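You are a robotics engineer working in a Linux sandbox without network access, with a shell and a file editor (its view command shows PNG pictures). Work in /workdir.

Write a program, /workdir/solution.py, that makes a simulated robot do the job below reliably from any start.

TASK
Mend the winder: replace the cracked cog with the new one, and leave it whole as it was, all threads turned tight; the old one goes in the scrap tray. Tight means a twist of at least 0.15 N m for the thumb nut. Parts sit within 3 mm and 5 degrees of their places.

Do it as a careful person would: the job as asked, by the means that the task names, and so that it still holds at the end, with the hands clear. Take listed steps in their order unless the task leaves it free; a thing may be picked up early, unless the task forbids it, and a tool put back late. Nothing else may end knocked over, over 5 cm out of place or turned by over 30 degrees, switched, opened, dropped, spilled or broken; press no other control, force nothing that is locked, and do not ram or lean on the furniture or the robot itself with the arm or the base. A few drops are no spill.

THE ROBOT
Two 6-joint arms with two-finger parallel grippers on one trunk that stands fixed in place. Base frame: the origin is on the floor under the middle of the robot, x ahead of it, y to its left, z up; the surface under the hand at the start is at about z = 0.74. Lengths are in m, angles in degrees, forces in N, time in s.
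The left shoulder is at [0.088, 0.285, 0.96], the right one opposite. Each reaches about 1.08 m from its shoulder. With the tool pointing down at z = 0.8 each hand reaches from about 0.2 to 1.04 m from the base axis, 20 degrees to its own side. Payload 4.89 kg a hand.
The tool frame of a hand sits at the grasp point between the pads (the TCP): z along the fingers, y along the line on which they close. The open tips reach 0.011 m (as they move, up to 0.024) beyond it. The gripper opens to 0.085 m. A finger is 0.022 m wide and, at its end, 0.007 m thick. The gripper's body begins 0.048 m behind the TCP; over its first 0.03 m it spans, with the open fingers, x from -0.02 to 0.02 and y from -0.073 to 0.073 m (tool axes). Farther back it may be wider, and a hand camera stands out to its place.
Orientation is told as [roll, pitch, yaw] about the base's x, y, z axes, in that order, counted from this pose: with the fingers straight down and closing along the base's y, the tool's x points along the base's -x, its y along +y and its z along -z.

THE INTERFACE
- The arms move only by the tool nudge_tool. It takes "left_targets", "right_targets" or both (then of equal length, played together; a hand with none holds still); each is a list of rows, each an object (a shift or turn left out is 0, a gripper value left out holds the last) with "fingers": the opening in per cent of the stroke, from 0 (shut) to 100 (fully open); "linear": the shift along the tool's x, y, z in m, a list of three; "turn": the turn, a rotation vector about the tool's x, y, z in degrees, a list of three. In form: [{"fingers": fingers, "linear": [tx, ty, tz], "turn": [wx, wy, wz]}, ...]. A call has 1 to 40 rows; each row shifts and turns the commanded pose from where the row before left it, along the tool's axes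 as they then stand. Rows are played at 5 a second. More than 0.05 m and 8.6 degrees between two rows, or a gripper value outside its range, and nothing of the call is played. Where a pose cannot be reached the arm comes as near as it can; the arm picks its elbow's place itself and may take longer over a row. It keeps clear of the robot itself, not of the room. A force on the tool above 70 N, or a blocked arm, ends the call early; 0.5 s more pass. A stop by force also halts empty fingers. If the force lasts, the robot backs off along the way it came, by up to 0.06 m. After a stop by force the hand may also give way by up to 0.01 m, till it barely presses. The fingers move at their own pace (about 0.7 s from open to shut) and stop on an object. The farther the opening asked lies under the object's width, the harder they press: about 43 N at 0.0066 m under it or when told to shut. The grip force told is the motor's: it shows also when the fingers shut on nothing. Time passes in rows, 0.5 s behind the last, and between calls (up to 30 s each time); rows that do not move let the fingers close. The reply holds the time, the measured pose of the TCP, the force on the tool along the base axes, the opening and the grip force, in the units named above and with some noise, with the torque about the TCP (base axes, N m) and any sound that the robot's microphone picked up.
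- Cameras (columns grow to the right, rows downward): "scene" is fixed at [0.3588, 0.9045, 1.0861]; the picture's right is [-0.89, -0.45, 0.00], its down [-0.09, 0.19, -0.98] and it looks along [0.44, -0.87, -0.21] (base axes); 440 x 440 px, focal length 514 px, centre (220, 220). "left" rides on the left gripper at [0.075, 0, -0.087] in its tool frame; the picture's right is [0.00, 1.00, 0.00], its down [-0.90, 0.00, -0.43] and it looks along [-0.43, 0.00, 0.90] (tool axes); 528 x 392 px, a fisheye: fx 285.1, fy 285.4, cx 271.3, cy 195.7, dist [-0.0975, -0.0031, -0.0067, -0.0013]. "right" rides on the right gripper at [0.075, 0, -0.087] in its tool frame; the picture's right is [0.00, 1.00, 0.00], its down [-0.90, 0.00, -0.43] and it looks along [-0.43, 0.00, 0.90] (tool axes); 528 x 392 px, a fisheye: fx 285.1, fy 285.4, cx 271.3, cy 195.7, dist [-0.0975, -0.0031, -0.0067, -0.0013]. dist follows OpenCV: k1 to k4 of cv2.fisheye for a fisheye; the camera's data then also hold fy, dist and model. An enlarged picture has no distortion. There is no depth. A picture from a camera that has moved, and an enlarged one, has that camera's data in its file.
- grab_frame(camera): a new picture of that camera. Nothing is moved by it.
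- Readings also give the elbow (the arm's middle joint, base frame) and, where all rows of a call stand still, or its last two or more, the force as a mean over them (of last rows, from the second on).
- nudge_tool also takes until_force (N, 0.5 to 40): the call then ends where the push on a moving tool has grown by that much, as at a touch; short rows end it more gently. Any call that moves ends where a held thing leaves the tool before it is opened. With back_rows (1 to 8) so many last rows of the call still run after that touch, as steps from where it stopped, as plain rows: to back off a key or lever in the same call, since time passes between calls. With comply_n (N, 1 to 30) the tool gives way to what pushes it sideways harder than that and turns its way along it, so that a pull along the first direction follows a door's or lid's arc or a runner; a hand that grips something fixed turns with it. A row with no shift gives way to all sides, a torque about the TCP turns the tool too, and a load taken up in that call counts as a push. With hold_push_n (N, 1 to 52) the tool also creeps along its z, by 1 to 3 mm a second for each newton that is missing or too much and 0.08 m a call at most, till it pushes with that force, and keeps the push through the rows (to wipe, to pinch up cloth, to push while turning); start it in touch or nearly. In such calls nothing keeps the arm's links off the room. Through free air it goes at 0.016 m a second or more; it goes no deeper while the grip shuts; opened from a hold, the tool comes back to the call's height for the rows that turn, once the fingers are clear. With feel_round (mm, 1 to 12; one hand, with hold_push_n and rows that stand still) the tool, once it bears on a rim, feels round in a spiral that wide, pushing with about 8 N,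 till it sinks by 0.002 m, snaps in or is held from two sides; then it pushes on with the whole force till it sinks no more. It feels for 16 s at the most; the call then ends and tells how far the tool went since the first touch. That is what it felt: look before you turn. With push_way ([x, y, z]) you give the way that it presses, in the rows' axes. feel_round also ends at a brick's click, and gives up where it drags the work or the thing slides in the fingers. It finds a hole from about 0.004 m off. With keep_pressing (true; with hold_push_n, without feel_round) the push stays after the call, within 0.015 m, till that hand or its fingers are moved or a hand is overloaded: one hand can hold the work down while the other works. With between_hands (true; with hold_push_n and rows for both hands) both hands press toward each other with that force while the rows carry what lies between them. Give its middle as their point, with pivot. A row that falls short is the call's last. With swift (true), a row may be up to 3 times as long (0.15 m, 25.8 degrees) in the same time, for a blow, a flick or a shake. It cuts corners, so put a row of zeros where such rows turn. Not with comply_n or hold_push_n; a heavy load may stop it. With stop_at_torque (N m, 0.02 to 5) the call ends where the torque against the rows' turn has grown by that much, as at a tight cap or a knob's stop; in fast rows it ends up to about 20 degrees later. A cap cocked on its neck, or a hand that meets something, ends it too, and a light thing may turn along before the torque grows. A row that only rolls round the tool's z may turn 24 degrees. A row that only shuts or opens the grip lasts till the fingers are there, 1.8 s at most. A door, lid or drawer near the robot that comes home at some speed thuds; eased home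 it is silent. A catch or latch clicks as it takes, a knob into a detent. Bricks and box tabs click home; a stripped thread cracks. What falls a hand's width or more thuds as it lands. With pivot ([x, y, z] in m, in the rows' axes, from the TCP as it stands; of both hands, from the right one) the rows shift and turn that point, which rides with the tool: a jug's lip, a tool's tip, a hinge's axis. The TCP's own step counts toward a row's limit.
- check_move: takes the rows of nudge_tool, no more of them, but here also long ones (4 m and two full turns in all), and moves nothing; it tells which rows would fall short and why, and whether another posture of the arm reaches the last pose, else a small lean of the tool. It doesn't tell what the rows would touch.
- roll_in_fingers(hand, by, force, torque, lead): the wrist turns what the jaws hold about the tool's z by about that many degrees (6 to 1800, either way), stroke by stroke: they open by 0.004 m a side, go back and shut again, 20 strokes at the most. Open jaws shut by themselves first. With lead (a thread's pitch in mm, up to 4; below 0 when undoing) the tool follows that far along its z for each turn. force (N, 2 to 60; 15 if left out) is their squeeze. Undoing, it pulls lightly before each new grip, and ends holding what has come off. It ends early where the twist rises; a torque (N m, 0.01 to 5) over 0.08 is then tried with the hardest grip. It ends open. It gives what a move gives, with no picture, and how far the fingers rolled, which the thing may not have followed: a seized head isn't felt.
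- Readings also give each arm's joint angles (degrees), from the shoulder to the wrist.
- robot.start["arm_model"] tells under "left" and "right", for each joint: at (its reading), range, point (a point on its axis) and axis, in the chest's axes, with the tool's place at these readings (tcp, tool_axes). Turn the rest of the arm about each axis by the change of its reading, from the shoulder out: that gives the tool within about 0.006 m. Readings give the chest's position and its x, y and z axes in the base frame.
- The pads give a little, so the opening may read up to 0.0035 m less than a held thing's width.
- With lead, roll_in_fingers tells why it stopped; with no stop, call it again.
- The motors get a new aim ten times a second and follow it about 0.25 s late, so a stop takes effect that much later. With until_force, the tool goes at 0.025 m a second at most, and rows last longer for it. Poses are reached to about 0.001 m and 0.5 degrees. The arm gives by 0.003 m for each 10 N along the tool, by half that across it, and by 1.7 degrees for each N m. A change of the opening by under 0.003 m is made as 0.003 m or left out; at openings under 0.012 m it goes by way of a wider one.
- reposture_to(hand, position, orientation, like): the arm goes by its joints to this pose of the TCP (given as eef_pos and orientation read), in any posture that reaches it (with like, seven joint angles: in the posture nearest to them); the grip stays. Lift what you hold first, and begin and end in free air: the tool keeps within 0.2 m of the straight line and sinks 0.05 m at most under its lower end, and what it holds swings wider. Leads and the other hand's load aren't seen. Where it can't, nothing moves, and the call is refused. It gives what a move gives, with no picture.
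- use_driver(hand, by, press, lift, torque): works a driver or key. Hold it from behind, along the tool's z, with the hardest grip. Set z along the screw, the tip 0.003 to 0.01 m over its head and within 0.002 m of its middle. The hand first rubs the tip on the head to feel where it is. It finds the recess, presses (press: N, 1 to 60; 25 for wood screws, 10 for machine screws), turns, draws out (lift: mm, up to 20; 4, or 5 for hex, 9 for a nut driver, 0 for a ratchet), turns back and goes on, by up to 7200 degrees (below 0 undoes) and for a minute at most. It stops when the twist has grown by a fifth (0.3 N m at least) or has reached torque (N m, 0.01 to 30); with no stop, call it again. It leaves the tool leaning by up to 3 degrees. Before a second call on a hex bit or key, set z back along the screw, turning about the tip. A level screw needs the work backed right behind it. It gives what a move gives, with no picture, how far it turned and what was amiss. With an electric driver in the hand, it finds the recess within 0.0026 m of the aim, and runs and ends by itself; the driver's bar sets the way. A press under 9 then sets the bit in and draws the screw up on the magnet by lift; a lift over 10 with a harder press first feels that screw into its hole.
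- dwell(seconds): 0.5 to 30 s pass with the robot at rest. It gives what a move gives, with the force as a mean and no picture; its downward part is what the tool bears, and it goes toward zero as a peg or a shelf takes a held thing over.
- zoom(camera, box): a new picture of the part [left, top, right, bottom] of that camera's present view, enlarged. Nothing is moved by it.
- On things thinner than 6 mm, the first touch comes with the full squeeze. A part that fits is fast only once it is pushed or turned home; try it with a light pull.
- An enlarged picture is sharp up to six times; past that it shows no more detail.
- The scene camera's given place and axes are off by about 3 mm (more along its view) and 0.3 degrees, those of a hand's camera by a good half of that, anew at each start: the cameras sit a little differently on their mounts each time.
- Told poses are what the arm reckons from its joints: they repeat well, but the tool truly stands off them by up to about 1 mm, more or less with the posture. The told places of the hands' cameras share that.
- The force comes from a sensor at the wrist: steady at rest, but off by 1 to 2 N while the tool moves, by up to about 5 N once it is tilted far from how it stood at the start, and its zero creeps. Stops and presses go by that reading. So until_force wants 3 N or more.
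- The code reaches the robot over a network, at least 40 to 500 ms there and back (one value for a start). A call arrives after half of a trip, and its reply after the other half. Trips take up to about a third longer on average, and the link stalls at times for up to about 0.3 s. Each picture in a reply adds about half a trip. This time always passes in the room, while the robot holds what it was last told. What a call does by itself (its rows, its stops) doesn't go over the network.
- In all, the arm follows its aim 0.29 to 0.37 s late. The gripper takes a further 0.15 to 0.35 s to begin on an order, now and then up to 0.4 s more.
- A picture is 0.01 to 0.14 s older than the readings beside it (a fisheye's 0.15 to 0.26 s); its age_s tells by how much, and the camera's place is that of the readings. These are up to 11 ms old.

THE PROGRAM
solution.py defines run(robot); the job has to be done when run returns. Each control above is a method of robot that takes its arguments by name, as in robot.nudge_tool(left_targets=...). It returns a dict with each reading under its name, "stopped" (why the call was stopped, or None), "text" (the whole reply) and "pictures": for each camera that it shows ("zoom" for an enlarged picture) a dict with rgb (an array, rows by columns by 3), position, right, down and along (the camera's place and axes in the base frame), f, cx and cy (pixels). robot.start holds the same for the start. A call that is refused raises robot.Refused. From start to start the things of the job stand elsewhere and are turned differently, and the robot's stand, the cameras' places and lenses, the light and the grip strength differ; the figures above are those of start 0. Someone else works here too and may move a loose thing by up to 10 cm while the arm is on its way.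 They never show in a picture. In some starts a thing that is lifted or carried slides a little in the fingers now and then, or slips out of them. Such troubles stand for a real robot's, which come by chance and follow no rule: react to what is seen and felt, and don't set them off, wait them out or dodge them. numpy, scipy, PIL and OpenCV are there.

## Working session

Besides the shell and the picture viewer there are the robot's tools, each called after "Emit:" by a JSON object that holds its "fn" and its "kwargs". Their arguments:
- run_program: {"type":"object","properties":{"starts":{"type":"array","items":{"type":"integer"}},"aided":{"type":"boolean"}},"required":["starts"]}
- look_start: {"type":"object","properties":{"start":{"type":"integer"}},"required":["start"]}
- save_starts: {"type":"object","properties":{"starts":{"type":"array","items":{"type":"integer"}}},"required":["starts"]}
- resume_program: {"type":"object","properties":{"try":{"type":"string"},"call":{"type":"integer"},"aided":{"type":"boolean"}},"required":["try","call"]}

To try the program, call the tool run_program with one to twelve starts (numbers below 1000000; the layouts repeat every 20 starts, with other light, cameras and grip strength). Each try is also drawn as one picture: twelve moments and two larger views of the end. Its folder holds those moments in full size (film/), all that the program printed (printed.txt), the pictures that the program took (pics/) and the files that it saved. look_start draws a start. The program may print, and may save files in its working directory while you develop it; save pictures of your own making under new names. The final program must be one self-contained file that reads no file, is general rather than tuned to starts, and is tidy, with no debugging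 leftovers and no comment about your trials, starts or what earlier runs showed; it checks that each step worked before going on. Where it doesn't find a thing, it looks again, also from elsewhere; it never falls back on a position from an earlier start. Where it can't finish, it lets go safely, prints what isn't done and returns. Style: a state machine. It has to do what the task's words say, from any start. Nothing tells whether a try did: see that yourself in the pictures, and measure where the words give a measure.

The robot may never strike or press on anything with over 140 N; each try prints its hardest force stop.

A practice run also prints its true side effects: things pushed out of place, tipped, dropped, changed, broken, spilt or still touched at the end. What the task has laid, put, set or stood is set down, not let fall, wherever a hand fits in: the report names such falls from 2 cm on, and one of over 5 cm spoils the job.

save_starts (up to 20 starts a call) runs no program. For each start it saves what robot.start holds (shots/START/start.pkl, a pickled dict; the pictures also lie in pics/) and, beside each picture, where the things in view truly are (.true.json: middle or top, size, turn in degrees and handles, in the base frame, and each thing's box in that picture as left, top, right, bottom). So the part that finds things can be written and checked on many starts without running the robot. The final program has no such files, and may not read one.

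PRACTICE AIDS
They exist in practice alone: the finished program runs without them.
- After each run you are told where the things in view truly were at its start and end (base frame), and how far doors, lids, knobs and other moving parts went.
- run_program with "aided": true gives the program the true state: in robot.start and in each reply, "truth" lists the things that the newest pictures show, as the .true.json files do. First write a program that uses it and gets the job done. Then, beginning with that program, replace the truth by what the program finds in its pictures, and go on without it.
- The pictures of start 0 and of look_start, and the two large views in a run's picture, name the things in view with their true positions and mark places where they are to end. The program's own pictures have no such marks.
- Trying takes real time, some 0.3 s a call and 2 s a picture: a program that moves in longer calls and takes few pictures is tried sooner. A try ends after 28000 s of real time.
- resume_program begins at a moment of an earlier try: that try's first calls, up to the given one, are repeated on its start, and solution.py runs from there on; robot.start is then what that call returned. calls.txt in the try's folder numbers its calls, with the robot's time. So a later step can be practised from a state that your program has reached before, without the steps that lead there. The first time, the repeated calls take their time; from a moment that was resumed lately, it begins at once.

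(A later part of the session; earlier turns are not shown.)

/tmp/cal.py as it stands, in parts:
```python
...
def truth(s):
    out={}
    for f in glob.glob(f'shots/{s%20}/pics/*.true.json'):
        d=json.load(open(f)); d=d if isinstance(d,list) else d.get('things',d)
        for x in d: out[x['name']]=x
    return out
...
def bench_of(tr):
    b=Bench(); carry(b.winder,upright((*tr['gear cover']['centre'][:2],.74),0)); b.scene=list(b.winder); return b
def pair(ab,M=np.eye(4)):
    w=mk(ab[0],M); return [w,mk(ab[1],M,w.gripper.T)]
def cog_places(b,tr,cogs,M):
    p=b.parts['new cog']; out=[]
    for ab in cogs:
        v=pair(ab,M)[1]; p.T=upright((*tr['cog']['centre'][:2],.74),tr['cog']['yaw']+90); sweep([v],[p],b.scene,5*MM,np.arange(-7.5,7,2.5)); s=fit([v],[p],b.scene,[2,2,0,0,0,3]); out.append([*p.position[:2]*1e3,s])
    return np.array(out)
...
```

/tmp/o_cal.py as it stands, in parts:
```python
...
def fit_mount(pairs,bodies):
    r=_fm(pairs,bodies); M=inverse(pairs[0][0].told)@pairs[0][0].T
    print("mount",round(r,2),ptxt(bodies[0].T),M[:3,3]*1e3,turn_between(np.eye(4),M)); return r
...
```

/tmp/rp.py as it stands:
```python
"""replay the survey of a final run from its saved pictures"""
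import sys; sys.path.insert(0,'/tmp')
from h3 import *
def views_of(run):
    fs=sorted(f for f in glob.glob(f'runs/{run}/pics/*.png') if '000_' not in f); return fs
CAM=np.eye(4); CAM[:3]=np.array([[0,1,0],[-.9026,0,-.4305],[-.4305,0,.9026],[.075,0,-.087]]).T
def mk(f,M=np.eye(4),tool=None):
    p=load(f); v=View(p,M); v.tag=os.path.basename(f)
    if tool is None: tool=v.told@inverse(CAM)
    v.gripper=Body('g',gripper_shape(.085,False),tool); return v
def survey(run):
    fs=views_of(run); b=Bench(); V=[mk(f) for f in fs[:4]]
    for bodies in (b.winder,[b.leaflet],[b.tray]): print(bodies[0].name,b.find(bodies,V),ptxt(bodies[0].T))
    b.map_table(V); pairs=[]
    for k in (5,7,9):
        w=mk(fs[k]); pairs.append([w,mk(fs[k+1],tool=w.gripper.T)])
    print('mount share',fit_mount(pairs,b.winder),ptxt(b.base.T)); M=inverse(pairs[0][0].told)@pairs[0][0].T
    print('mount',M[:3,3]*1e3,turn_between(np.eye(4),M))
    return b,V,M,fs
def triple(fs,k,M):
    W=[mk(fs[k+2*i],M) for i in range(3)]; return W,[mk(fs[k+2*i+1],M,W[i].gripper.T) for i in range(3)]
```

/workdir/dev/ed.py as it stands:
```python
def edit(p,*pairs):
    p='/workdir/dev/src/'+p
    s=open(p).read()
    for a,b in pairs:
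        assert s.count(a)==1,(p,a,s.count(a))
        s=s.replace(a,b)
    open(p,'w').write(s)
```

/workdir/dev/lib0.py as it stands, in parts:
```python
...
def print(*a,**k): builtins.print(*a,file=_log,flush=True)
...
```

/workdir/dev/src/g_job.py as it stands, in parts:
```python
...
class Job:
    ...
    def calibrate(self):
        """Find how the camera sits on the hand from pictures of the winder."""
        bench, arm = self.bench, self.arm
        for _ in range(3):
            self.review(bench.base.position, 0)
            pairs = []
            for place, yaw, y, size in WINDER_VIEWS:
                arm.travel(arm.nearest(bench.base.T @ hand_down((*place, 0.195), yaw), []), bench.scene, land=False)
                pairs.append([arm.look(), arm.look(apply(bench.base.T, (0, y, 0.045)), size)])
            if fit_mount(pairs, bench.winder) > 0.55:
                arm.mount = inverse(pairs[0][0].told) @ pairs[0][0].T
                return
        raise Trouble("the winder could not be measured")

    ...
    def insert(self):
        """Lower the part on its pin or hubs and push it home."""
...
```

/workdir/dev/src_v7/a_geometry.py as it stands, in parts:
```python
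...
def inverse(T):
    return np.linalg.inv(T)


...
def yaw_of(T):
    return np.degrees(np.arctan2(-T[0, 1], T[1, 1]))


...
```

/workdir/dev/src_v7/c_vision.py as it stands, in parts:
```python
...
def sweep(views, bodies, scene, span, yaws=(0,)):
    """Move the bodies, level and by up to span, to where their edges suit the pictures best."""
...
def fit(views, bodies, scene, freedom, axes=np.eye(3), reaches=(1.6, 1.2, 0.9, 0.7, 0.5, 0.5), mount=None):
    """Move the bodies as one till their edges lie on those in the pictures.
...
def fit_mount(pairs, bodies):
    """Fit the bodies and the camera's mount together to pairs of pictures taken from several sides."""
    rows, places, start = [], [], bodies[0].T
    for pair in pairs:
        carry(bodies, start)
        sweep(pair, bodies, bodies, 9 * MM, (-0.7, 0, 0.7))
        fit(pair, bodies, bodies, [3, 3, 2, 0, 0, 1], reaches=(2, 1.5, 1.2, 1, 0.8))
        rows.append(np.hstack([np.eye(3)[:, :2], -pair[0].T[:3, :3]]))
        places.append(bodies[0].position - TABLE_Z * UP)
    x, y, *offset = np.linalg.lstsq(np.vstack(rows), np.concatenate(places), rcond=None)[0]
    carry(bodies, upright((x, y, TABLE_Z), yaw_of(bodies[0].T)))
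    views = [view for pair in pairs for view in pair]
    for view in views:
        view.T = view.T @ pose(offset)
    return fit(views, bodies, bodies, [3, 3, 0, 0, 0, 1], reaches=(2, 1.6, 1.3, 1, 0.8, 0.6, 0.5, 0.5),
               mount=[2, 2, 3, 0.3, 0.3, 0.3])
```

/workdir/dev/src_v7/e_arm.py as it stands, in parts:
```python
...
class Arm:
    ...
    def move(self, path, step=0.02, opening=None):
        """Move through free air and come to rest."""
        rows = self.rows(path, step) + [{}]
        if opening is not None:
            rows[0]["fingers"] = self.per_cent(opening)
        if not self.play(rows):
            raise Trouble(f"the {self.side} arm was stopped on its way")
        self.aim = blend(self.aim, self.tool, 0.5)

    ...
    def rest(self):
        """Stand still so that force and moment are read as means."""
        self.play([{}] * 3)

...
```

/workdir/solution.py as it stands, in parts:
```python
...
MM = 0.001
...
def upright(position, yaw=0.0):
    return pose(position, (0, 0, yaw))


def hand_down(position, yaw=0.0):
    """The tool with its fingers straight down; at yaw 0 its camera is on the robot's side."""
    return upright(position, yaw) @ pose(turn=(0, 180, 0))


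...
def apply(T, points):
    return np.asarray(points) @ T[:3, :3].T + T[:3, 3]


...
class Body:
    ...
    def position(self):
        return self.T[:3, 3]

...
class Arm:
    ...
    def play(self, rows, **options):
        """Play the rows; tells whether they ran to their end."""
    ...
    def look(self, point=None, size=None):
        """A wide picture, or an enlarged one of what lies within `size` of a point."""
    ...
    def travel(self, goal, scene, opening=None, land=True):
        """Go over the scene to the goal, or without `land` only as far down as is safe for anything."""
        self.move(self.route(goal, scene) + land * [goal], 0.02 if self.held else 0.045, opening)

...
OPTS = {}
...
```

Emit:
{"fn": "run_program", "kwargs": {"starts": [60,59,34,54,35,36,50,64,49,43], "aided": true}}

```text
start 60: the program ran to its end; ended at 87 s after 37 calls; force stops 0; side effects: none; picture: runs/034_start60/film.png
truly, at the start (base frame, m): large gear middle [0.7, 0.29, 0.785], turned -90.0 degrees; cog middle [0.569, 0.103, 0.761], turned -102.0 degrees; gear cover middle [0.7, 0.261, 0.78], turned -90.0 degrees; yarn core middle [0.7, 0.212, 0.841], turned -90.0 degrees; thumb nut middle [0.7, 0.367, 0.79], turned -90.0 degrees; thumb nut middle [0.7, 0.154, 0.79], turned -90.0 degrees; crank middle [0.7, 0.308, 0.819], turned -90.0 degrees; scrap top [0.738, -0.049, 0.744], turned -56.0 degrees; scrap tray middle [0.738, -0.049, 0.752], turned -56.0 degrees; winder base middle [0.703, 0.243, 0.811], turned -90.0 degrees
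truly, at the end (base frame, m): large gear middle [0.7, 0.29, 0.785], turned -90.0 degrees; cog middle [0.569, 0.103, 0.761], turned -102.0 degrees; gear cover middle [0.7, 0.261, 0.78], turned -90.0 degrees; yarn core middle [0.7, 0.212, 0.841], turned -90.0 degrees; thumb nut middle [0.7, 0.367, 0.79], turned -90.0 degrees; thumb nut middle [0.7, 0.154, 0.79], turned -90.0 degrees; crank middle [0.7, 0.308, 0.819], turned -90.0 degrees; scrap top [0.738, -0.049, 0.744], turned -56.0 degrees; scrap tray middle [0.738, -0.049, 0.752], turned -56.0 degrees; winder base middle [0.703, 0.243, 0.811], turned -90.0 degrees; leaflet middle [0.939, 0.282, 0.873], turned -92.0 degrees
mount 0.7 (700.4,260.6,740.0) yaw -0.0 tilt 0.0 [ 0.77  1.48 -2.64] [-0.06  0.01 -0.05]
cog share 0.89 (569.6,102.8,740.0) yaw 152.9 tilt 0.0 d [-0.02  0.44] mid [-0.05  0.25]

start 59: the program ran to its end; ended at 104 s after 37 calls; force stops 0; side effects: none; picture: runs/034_start59/film.png
truly, at the start (base frame, m): large gear middle [0.65, 0.29, 0.785], turned -90.0 degrees; cog middle [0.527, 0.119, 0.761], turned -41.0 degrees; gear cover middle [0.65, 0.26, 0.78], turned -90.0 degrees; yarn core middle [0.65, 0.212, 0.841], turned -90.0 degrees; thumb nut middle [0.65, 0.367, 0.79], turned -90.0 degrees; thumb nut middle [0.65, 0.154, 0.79], turned -90.0 degrees; crank middle [0.65, 0.307, 0.819], turned -90.0 degrees; cracked cog middle [0.65, 0.212, 0.785], turned -90.0 degrees; scrap top [0.639, -0.103, 0.744], turned 164.0 degrees; scrap tray middle [0.639, -0.103, 0.752], turned 164.0 degrees; leaflet middle [0.896, 0.359, 0.873], turned -77.0 degrees; winder base middle [0.653, 0.243, 0.811], turned -90.0 degrees
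truly, at the end (base frame, m): large gear middle [0.65, 0.29, 0.785], turned -90.0 degrees; cog middle [0.527, 0.119, 0.761], turned -41.0 degrees; gear cover middle [0.65, 0.26, 0.78], turned -90.0 degrees; yarn core middle [0.65, 0.212, 0.841], turned -90.0 degrees; thumb nut middle [0.65, 0.367, 0.79], turned -90.0 degrees; thumb nut middle [0.65, 0.154, 0.79], turned -90.0 degrees; crank middle [0.65, 0.307, 0.819], turned -90.0 degrees; cracked cog middle [0.65, 0.212, 0.785], turned -90.0 degrees; scrap top [0.639, -0.103, 0.744], turned 164.0 degrees; winder base middle [0.653, 0.243, 0.811], turned -90.0 degrees; scrap tray middle [0.639, -0.103, 0.752], turned 164.0 degrees
mount 0.62 (649.1,260.2,740.0) yaw -0.1 tilt 0.0 [ 2.22 -1.05 -2.56] [-0.54 -0.19  0.09]
cog share 0.83 (525.9,118.6,740.0) yaw 4.4 tilt 0.0 d [0.01 0.55] mid [ 0.59 -0.12]

start 34: the program ran to its end; ended at 103 s after 37 calls; force stops 0; side effects: none; picture: runs/034_start34/film.png
truly, at the start (base frame, m): large gear middle [0.75, 0.29, 0.785], turned -90.0 degrees; cog middle [0.689, -0.097, 0.761], turned 41.0 degrees; gear cover middle [0.75, 0.261, 0.78], turned -90.0 degrees; yarn core middle [0.75, 0.212, 0.841], turned -90.0 degrees; thumb nut middle [0.75, 0.367, 0.79], turned -90.0 degrees; thumb nut middle [0.75, 0.154, 0.79], turned -90.0 degrees; crank middle [0.75, 0.308, 0.819], turned -90.0 degrees; scrap top [0.91, -0.113, 0.744], turned -78.0 degrees; winder base middle [0.753, 0.243, 0.811], turned -90.0 degrees; scrap tray middle [0.91, -0.113, 0.752], turned -78.0 degrees
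truly, at the end (base frame, m): large gear middle [0.75, 0.29, 0.785], turned -90.0 degrees; cog middle [0.689, -0.097, 0.761], turned 41.0 degrees; gear cover middle [0.75, 0.261, 0.78], turned -90.0 degrees; yarn core middle [0.75, 0.212, 0.841], turned -90.0 degrees; thumb nut middle [0.75, 0.367, 0.79], turned -90.0 degrees; thumb nut middle [0.75, 0.154, 0.79], turned -90.0 degrees; crank middle [0.75, 0.308, 0.819], turned -90.0 degrees; scrap top [0.91, -0.113, 0.744], turned -78.0 degrees; scrap tray middle [0.91, -0.113, 0.752], turned -78.0 degrees; winder base middle [0.753, 0.243, 0.811], turned -90.0 degrees
mount 0.67 (750.0,259.5,740.0) yaw -0.1 tilt 0.0 [-0.16  1.87  1.08] [ 0.01 -0.25  0.27]
cog share 0.90 (688.7,-98.2,740.0) yaw 26.2 tilt 0.0 d [-0.06  0.37] mid [ 0.07 -0.08]

start 54: the program ran to its end; ended at 85 s after 37 calls; force stops 0; side effects: none; picture: runs/034_start54/film.png
truly, at the start (base frame, m): large gear middle [0.75, 0.29, 0.785], turned -90.0 degrees; cog middle [0.689, -0.098, 0.761], turned 41.0 degrees; gear cover middle [0.75, 0.26, 0.78], turned -90.0 degrees; yarn core middle [0.75, 0.212, 0.841], turned -90.0 degrees; thumb nut middle [0.75, 0.367, 0.79], turned -90.0 degrees; thumb nut middle [0.75, 0.154, 0.79], turned -90.0 degrees; crank middle [0.75, 0.307, 0.819], turned -90.0 degrees; cracked cog middle [0.75, 0.212, 0.785], turned -90.0 degrees; scrap top [0.91, -0.114, 0.744], turned -78.0 degrees; winder base middle [0.753, 0.243, 0.811], turned -90.0 degrees
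truly, at the end (base frame, m): large gear middle [0.75, 0.29, 0.785], turned -90.0 degrees; cog middle [0.689, -0.098, 0.761], turned 41.0 degrees; gear cover middle [0.75, 0.26, 0.78], turned -90.0 degrees; yarn core middle [0.75, 0.212, 0.841], turned -90.0 degrees; thumb nut middle [0.75, 0.367, 0.79], turned -90.0 degrees; thumb nut middle [0.75, 0.154, 0.79], turned -90.0 degrees; crank middle [0.75, 0.307, 0.819], turned -90.0 degrees; cracked cog middle [0.75, 0.212, 0.785], turned -90.0 degrees; scrap top [0.91, -0.114, 0.744], turned -78.0 degrees; scrap tray middle [0.91, -0.114, 0.752], turned -78.0 degrees
mount 0.58 (750.4,260.2,740.0) yaw -0.1 tilt 0.0 [-0.33 -0.92  0.81] [-0.12  0.09 -0.14]
cog share 0.85 (689.3,-97.6,740.0) yaw 41.6 tilt 0.0 d [ 0.21 -0.05] mid [-0.23 -0.26]

start 35: the program ran to its end; ended at 96 s after 37 calls; force stops 0; side effects: none; picture: runs/034_start35/film.png
truly, at the start (base frame, m): large gear middle [0.65, 0.09, 0.785], turned -90.0 degrees; cog middle [0.628, -0.148, 0.761], turned -66.0 degrees; gear cover middle [0.65, 0.06, 0.78], turned -90.0 degrees; yarn core middle [0.65, 0.012, 0.841], turned -90.0 degrees; thumb nut middle [0.65, 0.167, 0.79], turned -90.0 degrees; thumb nut middle [0.65, -0.046, 0.79], turned -90.0 degrees; crank middle [0.65, 0.107, 0.819], turned -90.0 degrees; scrap top [0.739, -0.323, 0.744], turned -96.0 degrees; scrap tray middle [0.739, -0.323, 0.752], turned -96.0 degrees; winder base middle [0.653, 0.043, 0.811], turned -90.0 degrees; leaflet middle [0.909, -0.015, 0.873], turned -82.0 degrees
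truly, at the end (base frame, m): large gear middle [0.65, 0.09, 0.785], turned -90.0 degrees; cog middle [0.628, -0.148, 0.761], turned -66.0 degrees; gear cover middle [0.65, 0.06, 0.78], turned -90.0 degrees; yarn core middle [0.65, 0.012, 0.841], turned -90.0 degrees; thumb nut middle [0.65, 0.167, 0.79], turned -90.0 degrees; thumb nut middle [0.65, -0.046, 0.79], turned -90.0 degrees; crank middle [0.65, 0.107, 0.819], turned -90.0 degrees; scrap top [0.739, -0.323, 0.744], turned -96.0 degrees; scrap tray middle [0.739, -0.323, 0.752], turned -96.0 degrees; winder base middle [0.653, 0.043, 0.811], turned -90.0 degrees; leaflet middle [0.909, -0.015, 0.873], turned -82.0 degrees
mount 0.7 (648.7,60.2,740.0) yaw -0.1 tilt 0.0 [ 0.25 -1.45 -0.82] [-0.15 -0.06  0.07]
cog share 0.92 (626.4,-147.3,740.0) yaw -6.2 tilt 0.0 d [0.03 0.52] mid [ 0.19 -0.16]

start 36: the program ran to its end; ended at 85 s after 37 calls; force stops 0; side effects: none; picture: runs/034_start36/film.png
truly, at the start (base frame, m): large gear middle [0.65, 0.14, 0.785], turned -90.0 degrees; cog middle [0.497, -0.062, 0.761], turned -28.0 degrees; gear cover middle [0.65, 0.11, 0.78], turned -90.0 degrees; yarn core middle [0.65, 0.062, 0.841], turned -90.0 degrees; thumb nut middle [0.65, 0.217, 0.79], turned -90.0 degrees; thumb nut middle [0.65, 0.004, 0.79], turned -90.0 degrees; crank middle [0.65, 0.157, 0.819], turned -90.0 degrees; scrap top [0.614, -0.145, 0.744], turned -15.0 degrees; scrap tray middle [0.614, -0.145, 0.752], turned -15.0 degrees; winder base middle [0.653, 0.093, 0.811], turned -90.0 degrees
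truly, at the end (base frame, m): large gear middle [0.65, 0.14, 0.785], turned -90.0 degrees; cog middle [0.497, -0.062, 0.761], turned -28.0 degrees; gear cover middle [0.65, 0.11, 0.78], turned -90.0 degrees; yarn core middle [0.65, 0.062, 0.841], turned -90.0 degrees; thumb nut middle [0.65, 0.217, 0.79], turned -90.0 degrees; thumb nut middle [0.65, 0.004, 0.79], turned -90.0 degrees; crank middle [0.65, 0.157, 0.819], turned -90.0 degrees; scrap top [0.614, -0.145, 0.744], turned -15.0 degrees; scrap tray middle [0.614, -0.145, 0.752], turned -15.0 degrees; winder base middle [0.653, 0.093, 0.811], turned -90.0 degrees
mount 0.6 (649.7,110.0,740.0) yaw -0.2 tilt 0.0 [1.02 0.08 1.13] [-0.18 -0.18  0.06]
cog share 0.87 (496.8,-62.6,740.0) yaw 167.1 tilt 0.0 d [-0.01  0.72] mid [0.23 0.8 ]

start 50: the program ran to its end; ended at 90 s after 37 calls; force stops 0; side effects: none; picture: runs/034_start50/film.png
truly, at the start (base frame, m): large gear middle [0.65, 0.24, 0.785], turned -90.0 degrees; cog middle [0.561, -0.034, 0.761], turned -178.0 degrees; gear cover middle [0.65, 0.21, 0.78], turned -90.0 degrees; yarn core middle [0.65, 0.162, 0.841], turned -90.0 degrees; thumb nut middle [0.65, 0.317, 0.79], turned -90.0 degrees; thumb nut middle [0.65, 0.104, 0.79], turned -90.0 degrees; crank middle [0.65, 0.257, 0.819], turned -90.0 degrees; cracked cog middle [0.65, 0.162, 0.785], turned -90.0 degrees; scrap top [0.731, -0.074, 0.744], turned 122.0 degrees; winder base middle [0.653, 0.193, 0.811], turned -90.0 degrees; scrap tray middle [0.731, -0.074, 0.752], turned 122.0 degrees
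truly, at the end (base frame, m): large gear middle [0.65, 0.24, 0.785], turned -90.0 degrees; cog middle [0.561, -0.034, 0.761], turned -178.0 degrees; gear cover middle [0.65, 0.21, 0.78], turned -90.0 degrees; yarn core middle [0.65, 0.162, 0.841], turned -90.0 degrees; thumb nut middle [0.65, 0.317, 0.79], turned -90.0 degrees; thumb nut middle [0.65, 0.104, 0.79], turned -90.0 degrees; crank middle [0.65, 0.257, 0.819], turned -90.0 degrees; cracked cog middle [0.65, 0.162, 0.785], turned -90.0 degrees; scrap top [0.731, -0.074, 0.744], turned 122.0 degrees; scrap tray middle [0.731, -0.074, 0.752], turned 122.0 degrees; winder base middle [0.653, 0.193, 0.811], turned -90.0 degrees
mount 0.64 (649.9,209.6,740.0) yaw -0.2 tilt 0.0 [ 1.47 -1.23  1.82] [-0.35 -0.15 -0.18]
cog share 0.88 (560.4,-34.7,740.0) yaw 152.3 tilt 0.0 d [0.24 0.47] mid [ 0.46 -0.28]

start 64: the program ran to its end; ended at 91 s after 37 calls; force stops 0; side effects: none; picture: runs/034_start64/film.png
truly, at the start (base frame, m): large gear middle [0.75, 0.14, 0.785], turned -90.0 degrees; cog middle [0.681, -0.099, 0.761], turned -5.0 degrees; gear cover middle [0.75, 0.11, 0.78], turned -90.0 degrees; yarn core middle [0.75, 0.062, 0.841], turned -90.0 degrees; thumb nut middle [0.75, 0.217, 0.79], turned -90.0 degrees; thumb nut middle [0.75, 0.004, 0.79], turned -90.0 degrees; crank middle [0.75, 0.157, 0.819], turned -90.0 degrees; scrap top [0.652, -0.225, 0.744], turned -109.0 degrees; scrap tray middle [0.652, -0.225, 0.752], turned -109.0 degrees; winder base middle [0.753, 0.093, 0.811], turned -90.0 degrees; leaflet middle [1.027, 0.213, 0.873], turned -75.0 degrees
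truly, at the end (base frame, m): large gear middle [0.75, 0.14, 0.785], turned -90.0 degrees; cog middle [0.681, -0.099, 0.761], turned -5.0 degrees; gear cover middle [0.75, 0.11, 0.78], turned -90.0 degrees; yarn core middle [0.75, 0.062, 0.841], turned -90.0 degrees; thumb nut middle [0.75, 0.217, 0.79], turned -90.0 degrees; thumb nut middle [0.75, 0.004, 0.79], turned -90.0 degrees; crank middle [0.75, 0.157, 0.819], turned -90.0 degrees; scrap top [0.652, -0.225, 0.744], turned -109.0 degrees; scrap tray middle [0.652, -0.225, 0.752], turned -109.0 degrees; winder base middle [0.753, 0.093, 0.811], turned -90.0 degrees
mount 0.61 (749.8,109.5,740.0) yaw -0.2 tilt 0.0 [ 1.16 -0.99  1.81] [-0.04 -0.17 -0.2 ]
cog share 0.88 (680.6,-99.9,740.0) yaw -5.0 tilt 0.0 d [0.32 0.52] mid [ 0.6  -0.52]

start 49: the program ran to its end; ended at 92 s after 37 calls; force stops 0; side effects: none; picture: runs/034_start49/film.png
truly, at the start (base frame, m): large gear middle [0.8, 0.14, 0.785], turned -90.0 degrees; cog middle [0.813, -0.104, 0.761], turned 122.0 degrees; gear cover middle [0.8, 0.11, 0.78], turned -90.0 degrees; yarn core middle [0.8, 0.062, 0.841], turned -90.0 degrees; thumb nut middle [0.8, 0.217, 0.79], turned -90.0 degrees; thumb nut middle [0.8, 0.004, 0.79], turned -90.0 degrees; crank middle [0.8, 0.157, 0.819], turned -90.0 degrees; scrap top [0.752, -0.245, 0.744], turned -92.0 degrees; scrap tray middle [0.752, -0.245, 0.752], turned -92.0 degrees
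truly, at the end (base frame, m): large gear middle [0.8, 0.14, 0.785], turned -90.0 degrees; cog middle [0.813, -0.104, 0.761], turned 122.0 degrees; gear cover middle [0.8, 0.11, 0.78], turned -90.0 degrees; yarn core middle [0.8, 0.062, 0.841], turned -90.0 degrees; thumb nut middle [0.8, 0.217, 0.79], turned -90.0 degrees; thumb nut middle [0.8, 0.004, 0.79], turned -90.0 degrees; crank middle [0.8, 0.157, 0.819], turned -90.0 degrees; scrap top [0.752, -0.245, 0.744], turned -92.0 degrees; scrap tray middle [0.752, -0.245, 0.752], turned -92.0 degrees; winder base middle [0.803, 0.093, 0.811], turned -90.0 degrees; leaflet middle [1.125, 0.077, 0.873], turned -102.0 degrees
mount 0.68 (800.3,109.2,740.0) yaw -0.1 tilt 0.0 [-0.04  0.51  1.29] [-0.18 -0.09 -0.11]
cog share 0.90 (813.2,-105.2,740.0) yaw 1.6 tilt 0.0 d [-0.03  0.39] mid [0.32 0.14]

start 43: the program ran to its end; ended at 84 s after 37 calls; force stops 0; side effects: none; picture: runs/034_start43/film.png
truly, at the start (base frame, m): large gear middle [0.75, 0.29, 0.785], turned -90.0 degrees; cog middle [0.751, 0.011, 0.761], turned 106.0 degrees; gear cover middle [0.75, 0.26, 0.78], turned -90.0 degrees; yarn core middle [0.75, 0.212, 0.841], turned -90.0 degrees; thumb nut middle [0.75, 0.367, 0.79], turned -90.0 degrees; thumb nut middle [0.75, 0.154, 0.79], turned -90.0 degrees; crank middle [0.75, 0.307, 0.819], turned -90.0 degrees; cracked cog middle [0.75, 0.212, 0.785], turned -90.0 degrees; scrap top [0.86, -0.079, 0.744], turned -73.0 degrees; winder base middle [0.753, 0.243, 0.811], turned -90.0 degrees; scrap tray middle [0.86, -0.079, 0.752], turned -73.0 degrees
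truly, at the end (base frame, m): large gear middle [0.75, 0.29, 0.785], turned -90.0 degrees; cog middle [0.751, 0.011, 0.761], turned 106.0 degrees; gear cover middle [0.75, 0.26, 0.78], turned -90.0 degrees; yarn core middle [0.75, 0.212, 0.841], turned -90.0 degrees; thumb nut middle [0.75, 0.367, 0.79], turned -90.0 degrees; thumb nut middle [0.75, 0.154, 0.79], turned -90.0 degrees; crank middle [0.75, 0.307, 0.819], turned -90.0 degrees; cracked cog middle [0.75, 0.212, 0.785], turned -90.0 degrees; scrap top [0.86, -0.079, 0.744], turned -73.0 degrees; scrap tray middle [0.86, -0.079, 0.752], turned -73.0 degrees; winder base middle [0.753, 0.243, 0.811], turned -90.0 degrees
mount 0.69 (749.2,259.9,740.0) yaw -0.1 tilt 0.0 [-0.39 -0.4   2.16] [-0.    0.04 -0.08]
cog share 0.90 (749.8,11.0,740.0) yaw 46.5 tilt 0.0 d [0.12 0.37] mid [ 0.32 -0.11]
```

```bash
cd /workdir && cat > /tmp/k25.py <<'E'
import sys; sys.path.insert(0,'/tmp')
from cal import *
from multiprocessing import Pool
R=sorted(r.split('/')[1] for r in glob.glob('runs/034_*'))
def one(run):
    s=int(run.split('start')[1]); tr=truth(s); fs=views_of(run)
    prs=[(fs[i-1],fs[i]) for i in range(1,len(fs)) if 'zoom' in fs[i] and 'left' in fs[i-1]]
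    cal,cogs=prs[-8:-3],prs[-3:]; res=[]
    for mode in range(4):
        b=bench_of(tr); T0=b.base.T; pairs=[pair(ab) for ab in cal]
        if mode==0: pairs=pairs[1:4]
        sh=fit_mount(pairs,b.winder); v=pairs[1][0]
        if mode>=2:
            sh=fit(sum(pairs[1:4],[]),b.winder,b.winder,[2,2,0,0,0,1],reaches=(1,.8,.6,.5,.5),mount=[2,2,3,.3,0,0] if mode==2 else [2,2,3,0,0,0])
        M=inverse(v.told)@v.T
        c=cog_places(b,tr,cogs,M); res.append([sh,yaw_of(b.base.T),*(c[2]-c[0])[:2]/2,*(c[1]-(c[0]+c[2])/2)[:2],M[2,3]*1e3])
    return run,np.array(res)
A=[]
with Pool(2) as P:
    for run,r in P.imap(one,R): print(run,*r,flush=True); A.append(r)
A=np.array(A); print('mean\n',A.mean(0)); print('rms\n',np.sqrt((A**2).mean(0))); print('max\n',abs(A).max(0))
E
timeout 570 python3 /tmp/k25.py
```

```text
034_start34 [ 0.75 -0.46  0.71  0.29 -0.02 -0.85  1.11] [ 0.67 -0.11 -0.06  0.37  0.06 -0.08  1.08] [ 0.74 -0.1  -0.07  0.41  0.11 -0.08  1.04] [ 0.74 -0.1  -0.06  0.36  0.06 -0.08  1.1 ]
034_start35 [ 0.77  0.12 -0.36  0.56  0.22  0.22 -0.88] [ 0.7  -0.08  0.02  0.53  0.19 -0.16 -0.82] [ 0.77 -0.08  0.02  0.49  0.14 -0.16 -0.84] [ 0.77 -0.08  0.02  0.49  0.15 -0.16 -0.85]
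034_start36 [ 0.69 -0.33  0.34  0.32 -0.16  0.45  1.55] [ 0.6  -0.19 -0.01  0.71  0.23  0.81  1.14] [ 0.7  -0.16 -0.02  0.43 -0.06  0.81  1.45] [ 0.69 -0.17 -0.02  0.61  0.12  0.81  1.22]
034_start43 [0.76 0.02 0.01 0.45 0.38 0.02 2.03] [ 0.69 -0.07  0.13  0.38  0.31 -0.11  2.16] [ 0.76 -0.06  0.13  0.39  0.33 -0.11  2.08] [ 0.76 -0.06  0.13  0.36  0.3  -0.11  2.13]
034_start49 [ 0.75 -0.1  -0.02  0.28  0.19  0.12  1.35] [ 0.68 -0.14 -0.02  0.4   0.31  0.14  1.29] [ 0.75 -0.12 -0.03  0.29  0.19  0.14  1.38] [ 0.74 -0.12 -0.03  0.32  0.23  0.14  1.31]
034_start50 [ 0.73 -0.25  0.51  0.43  0.43 -0.55  1.87] [ 0.64 -0.18  0.25  0.47  0.47 -0.3   1.82] [ 0.73 -0.17  0.25  0.49  0.48 -0.3   1.8 ] [ 0.73 -0.17  0.25  0.43  0.43 -0.3   1.87]
034_start54 [ 0.66 -0.38  0.79 -0.17 -0.35 -0.85  0.9 ] [ 0.58 -0.08  0.21 -0.03 -0.21 -0.27  0.78] [ 0.66 -0.08  0.2  -0.07 -0.26 -0.27  0.9 ] [ 0.66 -0.08  0.2  -0.06 -0.24 -0.27  0.88]
034_start59 [ 0.71 -0.21  0.3   0.31  0.34 -0.4  -2.28] [ 0.62 -0.08  0.01  0.55  0.58 -0.12 -2.55] [ 0.71 -0.07  0.01  0.44  0.47 -0.12 -2.4 ] [ 0.71 -0.07  0.01  0.47  0.5  -0.12 -2.43]
034_start60 [ 0.77 -0.15  0.29  0.48 -0.01 -0.06 -2.77] [ 0.7  -0.02 -0.02  0.45 -0.04  0.24 -2.65] [ 0.77 -0.02 -0.01  0.52  0.03  0.24 -2.75] [ 0.77 -0.02 -0.01  0.46 -0.03  0.24 -2.67]
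034_start64 [ 0.7  -0.42  0.75  0.32  0.38 -0.96  2.03] [ 0.61 -0.23  0.32  0.53  0.59 -0.52  1.81] [ 0.69 -0.22  0.32  0.45  0.52 -0.52  1.92] [ 0.69 -0.22  0.32  0.47  0.54 -0.52  1.89]
mean
 [[ 0.73 -0.21  0.33  0.33  0.14 -0.29  0.49]
 [ 0.65 -0.12  0.08  0.43  0.25 -0.04  0.41]
 [ 0.73 -0.11  0.08  0.38  0.19 -0.04  0.46]
 [ 0.73 -0.11  0.08  0.39  0.2  -0.04  0.44]]
rms
 [[0.73 0.28 0.49 0.38 0.29 0.56 1.78]
 [0.65 0.13 0.15 0.47 0.35 0.35 1.74]
 [0.73 0.12 0.15 0.42 0.31 0.35 1.76]
 [0.73 0.12 0.15 0.43 0.31 0.35 1.75]]
max
 [[0.77 0.46 0.79 0.56 0.43 0.96 2.77]
 [0.7  0.23 0.32 0.71 0.59 0.81 2.65]
 [0.77 0.22 0.32 0.52 0.52 0.81 2.75]
 [0.77 0.22 0.32 0.61 0.54 0.81 2.67]]
```

```bash
cd /workdir && python3 - <<'E'
import sys; sys.path.insert(0,'dev'); from ed import edit
edit('c_vision.py',
('''    """Fit the bodies and the camera's mount together to pairs of pictures taken from several sides."""
''','''    """Fit the bodies and the camera's mount together to pairs of pictures taken from several sides.

    The first and the last pair are from far apart and serve only to find how the camera is twisted.
    """
'''),
('''    return fit(views, bodies, bodies, [3, 3, 0, 0, 0, 1], reaches=(2, 1.6, 1.3, 1, 0.8, 0.6, 0.5, 0.5),
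               mount=[2, 2, 3, 0.3, 0.3, 0.3])
''','''    freedom = [3, 3, 0, 0, 0, 1]
    fit(views, bodies, bodies, freedom, reaches=(2, 1.6, 1.3, 1, 0.8, 0.6, 0.5, 0.5), mount=[2, 2, 3, 0.3, 0.3, 0.3])
    return fit(views[2:-2], bodies, bodies, freedom, reaches=(1, 0.8, 0.6, 0.5, 0.5), mount=[2, 2, 3, 0.3, 0, 0])
'''))
edit('g_job.py',('arm.mount = inverse(pairs[0][0].told) @ pairs[0][0].T','arm.mount = inverse(pairs[1][0].told) @ pairs[1][0].T'))
E
cat > /tmp/o_lag.py <<'E'
def _hook(j,name):
    if name!="next_step": return
    b,arm,p=j.bench,j.arm,j.bench.parts["new cog"]; T=p.T
    def where():
        v=arm.look(p.middle,.05); p.T=T; sweep([v],[p],b.scene,3*MM); fit([v],[p],b.scene,[2,2,0,0,0,3]); r=p.position[:2]*1e3; p.T=T; return r,v.told[:3,3]*1e3
    for away,yaw0,yaw in (((0,.2,0),0,0),((0,-.2,0),0,0),((0,0,0),90,0),((0,0,0),-90,0),((0,0,.15),0,0)):
        goal=hand_down(apply(upright(p.position,yaw),(-.02,0,.16)),yaw)
        arm.travel(hand_down(goal[:3,3]+away,yaw0),b.scene,land=False); arm.travel(goal,b.scene,land=False)
        v=arm.look(p.middle,.05); arm.play([{}]); t1=arm.tool; v2=arm.look(p.middle,.05); arm.play([{}]*6); out=[]
        for w in (v,v2,arm.look(p.middle,.05)):
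            p.T=T; sweep([w],[p],b.scene,3*MM); fit([w],[p],b.scene,[2,2,0,0,0,3]); out+=[(p.position-T[:3,3])[:2]*1e3]
        p.T=T; print(away,yaw0,*out,"told moved",(w.told-v.told)[:3,3]*1e3)
    return "stop"
OPTS["hook"]=_hook
E
python3 dev/build.py opts=/tmp/o_lag.py && cd /tmp/imp && python3 -c "
import runpy; d=runpy.run_path('/workdir/solution.py'); print('ok', d['run'])"
```

```text
2025 lines
ok <function run at 0x7f4298562e80>
```

Emit:
{"fn": "run_program", "kwargs": {"starts": [60,36,54], "aided": true}}

```text
start 60: the program ran to its end; ended at 146 s after 72 calls; force stops 0; side effects: none; picture: runs/035_start60/film.png
truly, at the start (base frame, m): large gear middle [0.7, 0.29, 0.785], turned -90.0 degrees; cog middle [0.569, 0.103, 0.761], turned -102.0 degrees; gear cover middle [0.7, 0.261, 0.78], turned -90.0 degrees; yarn core middle [0.7, 0.212, 0.841], turned -90.0 degrees; thumb nut middle [0.7, 0.367, 0.79], turned -90.0 degrees; thumb nut middle [0.7, 0.154, 0.79], turned -90.0 degrees; crank middle [0.7, 0.308, 0.819], turned -90.0 degrees; scrap top [0.738, -0.049, 0.744], turned -56.0 degrees; scrap tray middle [0.738, -0.049, 0.752], turned -56.0 degrees; winder base middle [0.703, 0.243, 0.811], turned -90.0 degrees
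truly, at the end (base frame, m): large gear middle [0.7, 0.29, 0.785], turned -90.0 degrees; cog middle [0.569, 0.103, 0.761], turned -102.0 degrees; gear cover middle [0.7, 0.261, 0.78], turned -90.0 degrees; yarn core middle [0.7, 0.212, 0.841], turned -90.0 degrees; thumb nut middle [0.7, 0.367, 0.79], turned -90.0 degrees; thumb nut middle [0.7, 0.154, 0.79], turned -90.0 degrees; crank middle [0.7, 0.308, 0.819], turned -90.0 degrees; scrap top [0.738, -0.049, 0.744], turned -56.0 degrees; winder base middle [0.703, 0.243, 0.811], turned -90.0 degrees; scrap tray middle [0.738, -0.049, 0.752], turned -56.0 degrees; leaflet middle [0.939, 0.282, 0.873], turned -92.0 degrees
(0, 0.2, 0) 0 [ 0.06 -0.03] [-0.01 -0.07] [-0.04 -0.06] told moved [ 0.   0.1 -0.1]
(0, -0.2, 0) 0 [0.59 0.05] [0.27 0.42] [0.27 0.41] told moved [ 0.2  0.  -0.1]
(0, 0, 0) 90 [0.29 0.32] [0.26 0.27] [0.27 0.26] told moved [ 0.  -0.1  0. ]
(0, 0, 0) -90 [ 0.07 -0.06] [0.09 0.01] [0.1  0.01] told moved [0.  0.1 0. ]
(0, 0, 0.15) 0 [0.14 0.13] [0.03 0.15] [0.   0.17] told moved [0.  0.  0.1]

start 36: the program ran to its end; ended at 148 s after 72 calls; force stops 0; side effects: none; picture: runs/035_start36/film.png
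truly, at the start (base frame, m): large gear middle [0.65, 0.14, 0.785], turned -90.0 degrees; cog middle [0.497, -0.062, 0.761], turned -28.0 degrees; gear cover middle [0.65, 0.11, 0.78], turned -90.0 degrees; yarn core middle [0.65, 0.062, 0.841], turned -90.0 degrees; thumb nut middle [0.65, 0.217, 0.79], turned -90.0 degrees; thumb nut middle [0.65, 0.004, 0.79], turned -90.0 degrees; crank middle [0.65, 0.157, 0.819], turned -90.0 degrees; scrap top [0.614, -0.145, 0.744], turned -15.0 degrees; scrap tray middle [0.614, -0.145, 0.752], turned -15.0 degrees; winder base middle [0.653, 0.093, 0.811], turned -90.0 degrees
truly, at the end (base frame, m): large gear middle [0.65, 0.14, 0.785], turned -90.0 degrees; cog middle [0.497, -0.062, 0.761], turned -28.0 degrees; gear cover middle [0.65, 0.11, 0.78], turned -90.0 degrees; yarn core middle [0.65, 0.062, 0.841], turned -90.0 degrees; thumb nut middle [0.65, 0.217, 0.79], turned -90.0 degrees; thumb nut middle [0.65, 0.004, 0.79], turned -90.0 degrees; crank middle [0.65, 0.157, 0.819], turned -90.0 degrees; scrap top [0.614, -0.145, 0.744], turned -15.0 degrees; scrap tray middle [0.614, -0.145, 0.752], turned -15.0 degrees; winder base middle [0.653, 0.093, 0.811], turned -90.0 degrees
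(0, 0.2, 0) 0 [-0.08  0.63] [-0.19  0.53] [-0.2   0.53] told moved [0.1 0.2 0.1]
(0, -0.2, 0) 0 [ 0.01 -0.06] [0.01 0.17] [-0.    0.16] told moved [ 0.  -0.2  0. ]
(0, 0, 0) 90 [-0.01  0.19] [-0.02  0.21] [-0.02  0.22] told moved [0. 0. 0.]
(0, 0, 0) -90 [-0.23  0.34] [-0.28  0.33] [-0.27  0.33] told moved [0. 0. 0.]
(0, 0, 0.15) 0 [-0.4  -0.04] [-0.48  0.  ] [-0.47  0.  ] told moved [0.1 0.  0. ]

start 54: the program ran to its end; ended at 147 s after 72 calls; force stops 0; side effects: none; picture: runs/035_start54/film.png
truly, at the start (base frame, m): large gear middle [0.75, 0.29, 0.785], turned -90.0 degrees; cog middle [0.689, -0.098, 0.761], turned 41.0 degrees; gear cover middle [0.75, 0.26, 0.78], turned -90.0 degrees; yarn core middle [0.75, 0.212, 0.841], turned -90.0 degrees; thumb nut middle [0.75, 0.367, 0.79], turned -90.0 degrees; thumb nut middle [0.75, 0.154, 0.79], turned -90.0 degrees; crank middle [0.75, 0.307, 0.819], turned -90.0 degrees; cracked cog middle [0.75, 0.212, 0.785], turned -90.0 degrees; scrap top [0.91, -0.114, 0.744], turned -78.0 degrees; winder base middle [0.753, 0.243, 0.811], turned -90.0 degrees
truly, at the end (base frame, m): large gear middle [0.75, 0.29, 0.785], turned -90.0 degrees; cog middle [0.689, -0.098, 0.761], turned 41.0 degrees; gear cover middle [0.75, 0.26, 0.78], turned -90.0 degrees; yarn core middle [0.75, 0.212, 0.841], turned -90.0 degrees; thumb nut middle [0.75, 0.367, 0.79], turned -90.0 degrees; thumb nut middle [0.75, 0.154, 0.79], turned -90.0 degrees; crank middle [0.75, 0.307, 0.819], turned -90.0 degrees; cracked cog middle [0.75, 0.212, 0.785], turned -90.0 degrees; scrap top [0.91, -0.114, 0.744], turned -78.0 degrees; scrap tray middle [0.91, -0.114, 0.752], turned -78.0 degrees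; winder base middle [0.753, 0.243, 0.811], turned -90.0 degrees
(0, 0.2, 0) 0 [ 0.18 -0.03] [-0.41  0.08] [-0.44  0.08] told moved [0.1 0.2 0. ]
(0, -0.2, 0) 0 [-0.04  0.21] [0.02 0.19] [0.01 0.19] told moved [-0.1 -0.2  0. ]
(0, 0, 0) 90 [0.06 0.39] [0.02 0.37] [0.02 0.35] told moved [0. 0. 0.]
(0, 0, 0) -90 [-0.23  0.23] [-0.11  0.2 ] [-0.1   0.21] told moved [0.1 0.  0.1]
(0, 0, 0.15) 0 [-0.14 -0.14] [-0.23 -0.16] [-0.15 -0.07] told moved [0.  0.1 0.1]
```

```bash
cd /workdir && python3 - <<'E'
import sys; sys.path.insert(0,'dev'); from ed import edit
edit('e_arm.py',
('''        """Move through free air and come to rest."""
        rows = self.rows(path, step) + [{}]
''','''        """Move through free air and rest long enough for a picture to show the new place."""
        rows = self.rows(path, step) + [{}] * 3
'''))
E
python3 dev/build.py final && cp solution.py dev/final_v8.py && cp -r dev/src dev/src_v8 && awk 'length>120' solution.py | wc -l && diff dev/final_v7.py solution.py; cd /tmp/imp && python3 -c "
import runpy; d=runpy.run_path('/workdir/solution.py'); print('ok', d['run'])"
```

```text
1898 lines
0
675c675,678
<     """Fit the bodies and the camera's mount together to pairs of pictures taken from several sides."""
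---
>     """Fit the bodies and the camera's mount together to pairs of pictures taken from several sides.
> 
>     The first and the last pair are from far apart and serve only to find how the camera is twisted.
>     """
688,689c691,693
<     return fit(views, bodies, bodies, [3, 3, 0, 0, 0, 1], reaches=(2, 1.6, 1.3, 1, 0.8, 0.6, 0.5, 0.5),
<                mount=[2, 2, 3, 0.3, 0.3, 0.3])
---
>     freedom = [3, 3, 0, 0, 0, 1]
>     fit(views, bodies, bodies, freedom, reaches=(2, 1.6, 1.3, 1, 0.8, 0.6, 0.5, 0.5), mount=[2, 2, 3, 0.3, 0.3, 0.3])
>     return fit(views[2:-2], bodies, bodies, freedom, reaches=(1, 0.8, 0.6, 0.5, 0.5), mount=[2, 2, 3, 0.3, 0, 0])
926,927c930,931
<         """Move through free air and come to rest."""
<         rows = self.rows(path, step) + [{}]
---
>         """Move through free air and rest long enough for a picture to show the new place."""
>         rows = self.rows(path, step) + [{}] * 3
1398,1399c1402,1404
< WINDER_VIEWS = [((0, -0.04), -90, 0.03, 0.07), ((0.02, 0), 0, 0, 0.125),
<                 ((0, 0.11), 90, 0.06, 0.07)]  # the same over the winder, with the y and size of what is enlarged
---
> WINDER_VIEWS = [  # the same over the winder, with the y and size of what is enlarged
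>     ((-0.03, -0.18), 0, -0.03, 0.12), ((0, -0.04), -90, 0.03, 0.07), ((0.02, 0), 0, 0, 0.125),
>     ((0, 0.11), 90, 0.06, 0.07), ((-0.03, 0.18), 0, 0.03, 0.12)]
1525c1530
<                 arm.travel(bench.base.T @ hand_down((*place, 0.195), yaw), bench.scene, land=False)
---
>                 arm.travel(arm.nearest(bench.base.T @ hand_down((*place, 0.195), yaw), []), bench.scene, land=False)
1528c1533
<                 arm.mount = inverse(pairs[0][0].told) @ pairs[0][0].T
---
>                 arm.mount = inverse(pairs[1][0].told) @ pairs[1][0].T
ok <function run at 0x7f7b02a4d9e0>
```

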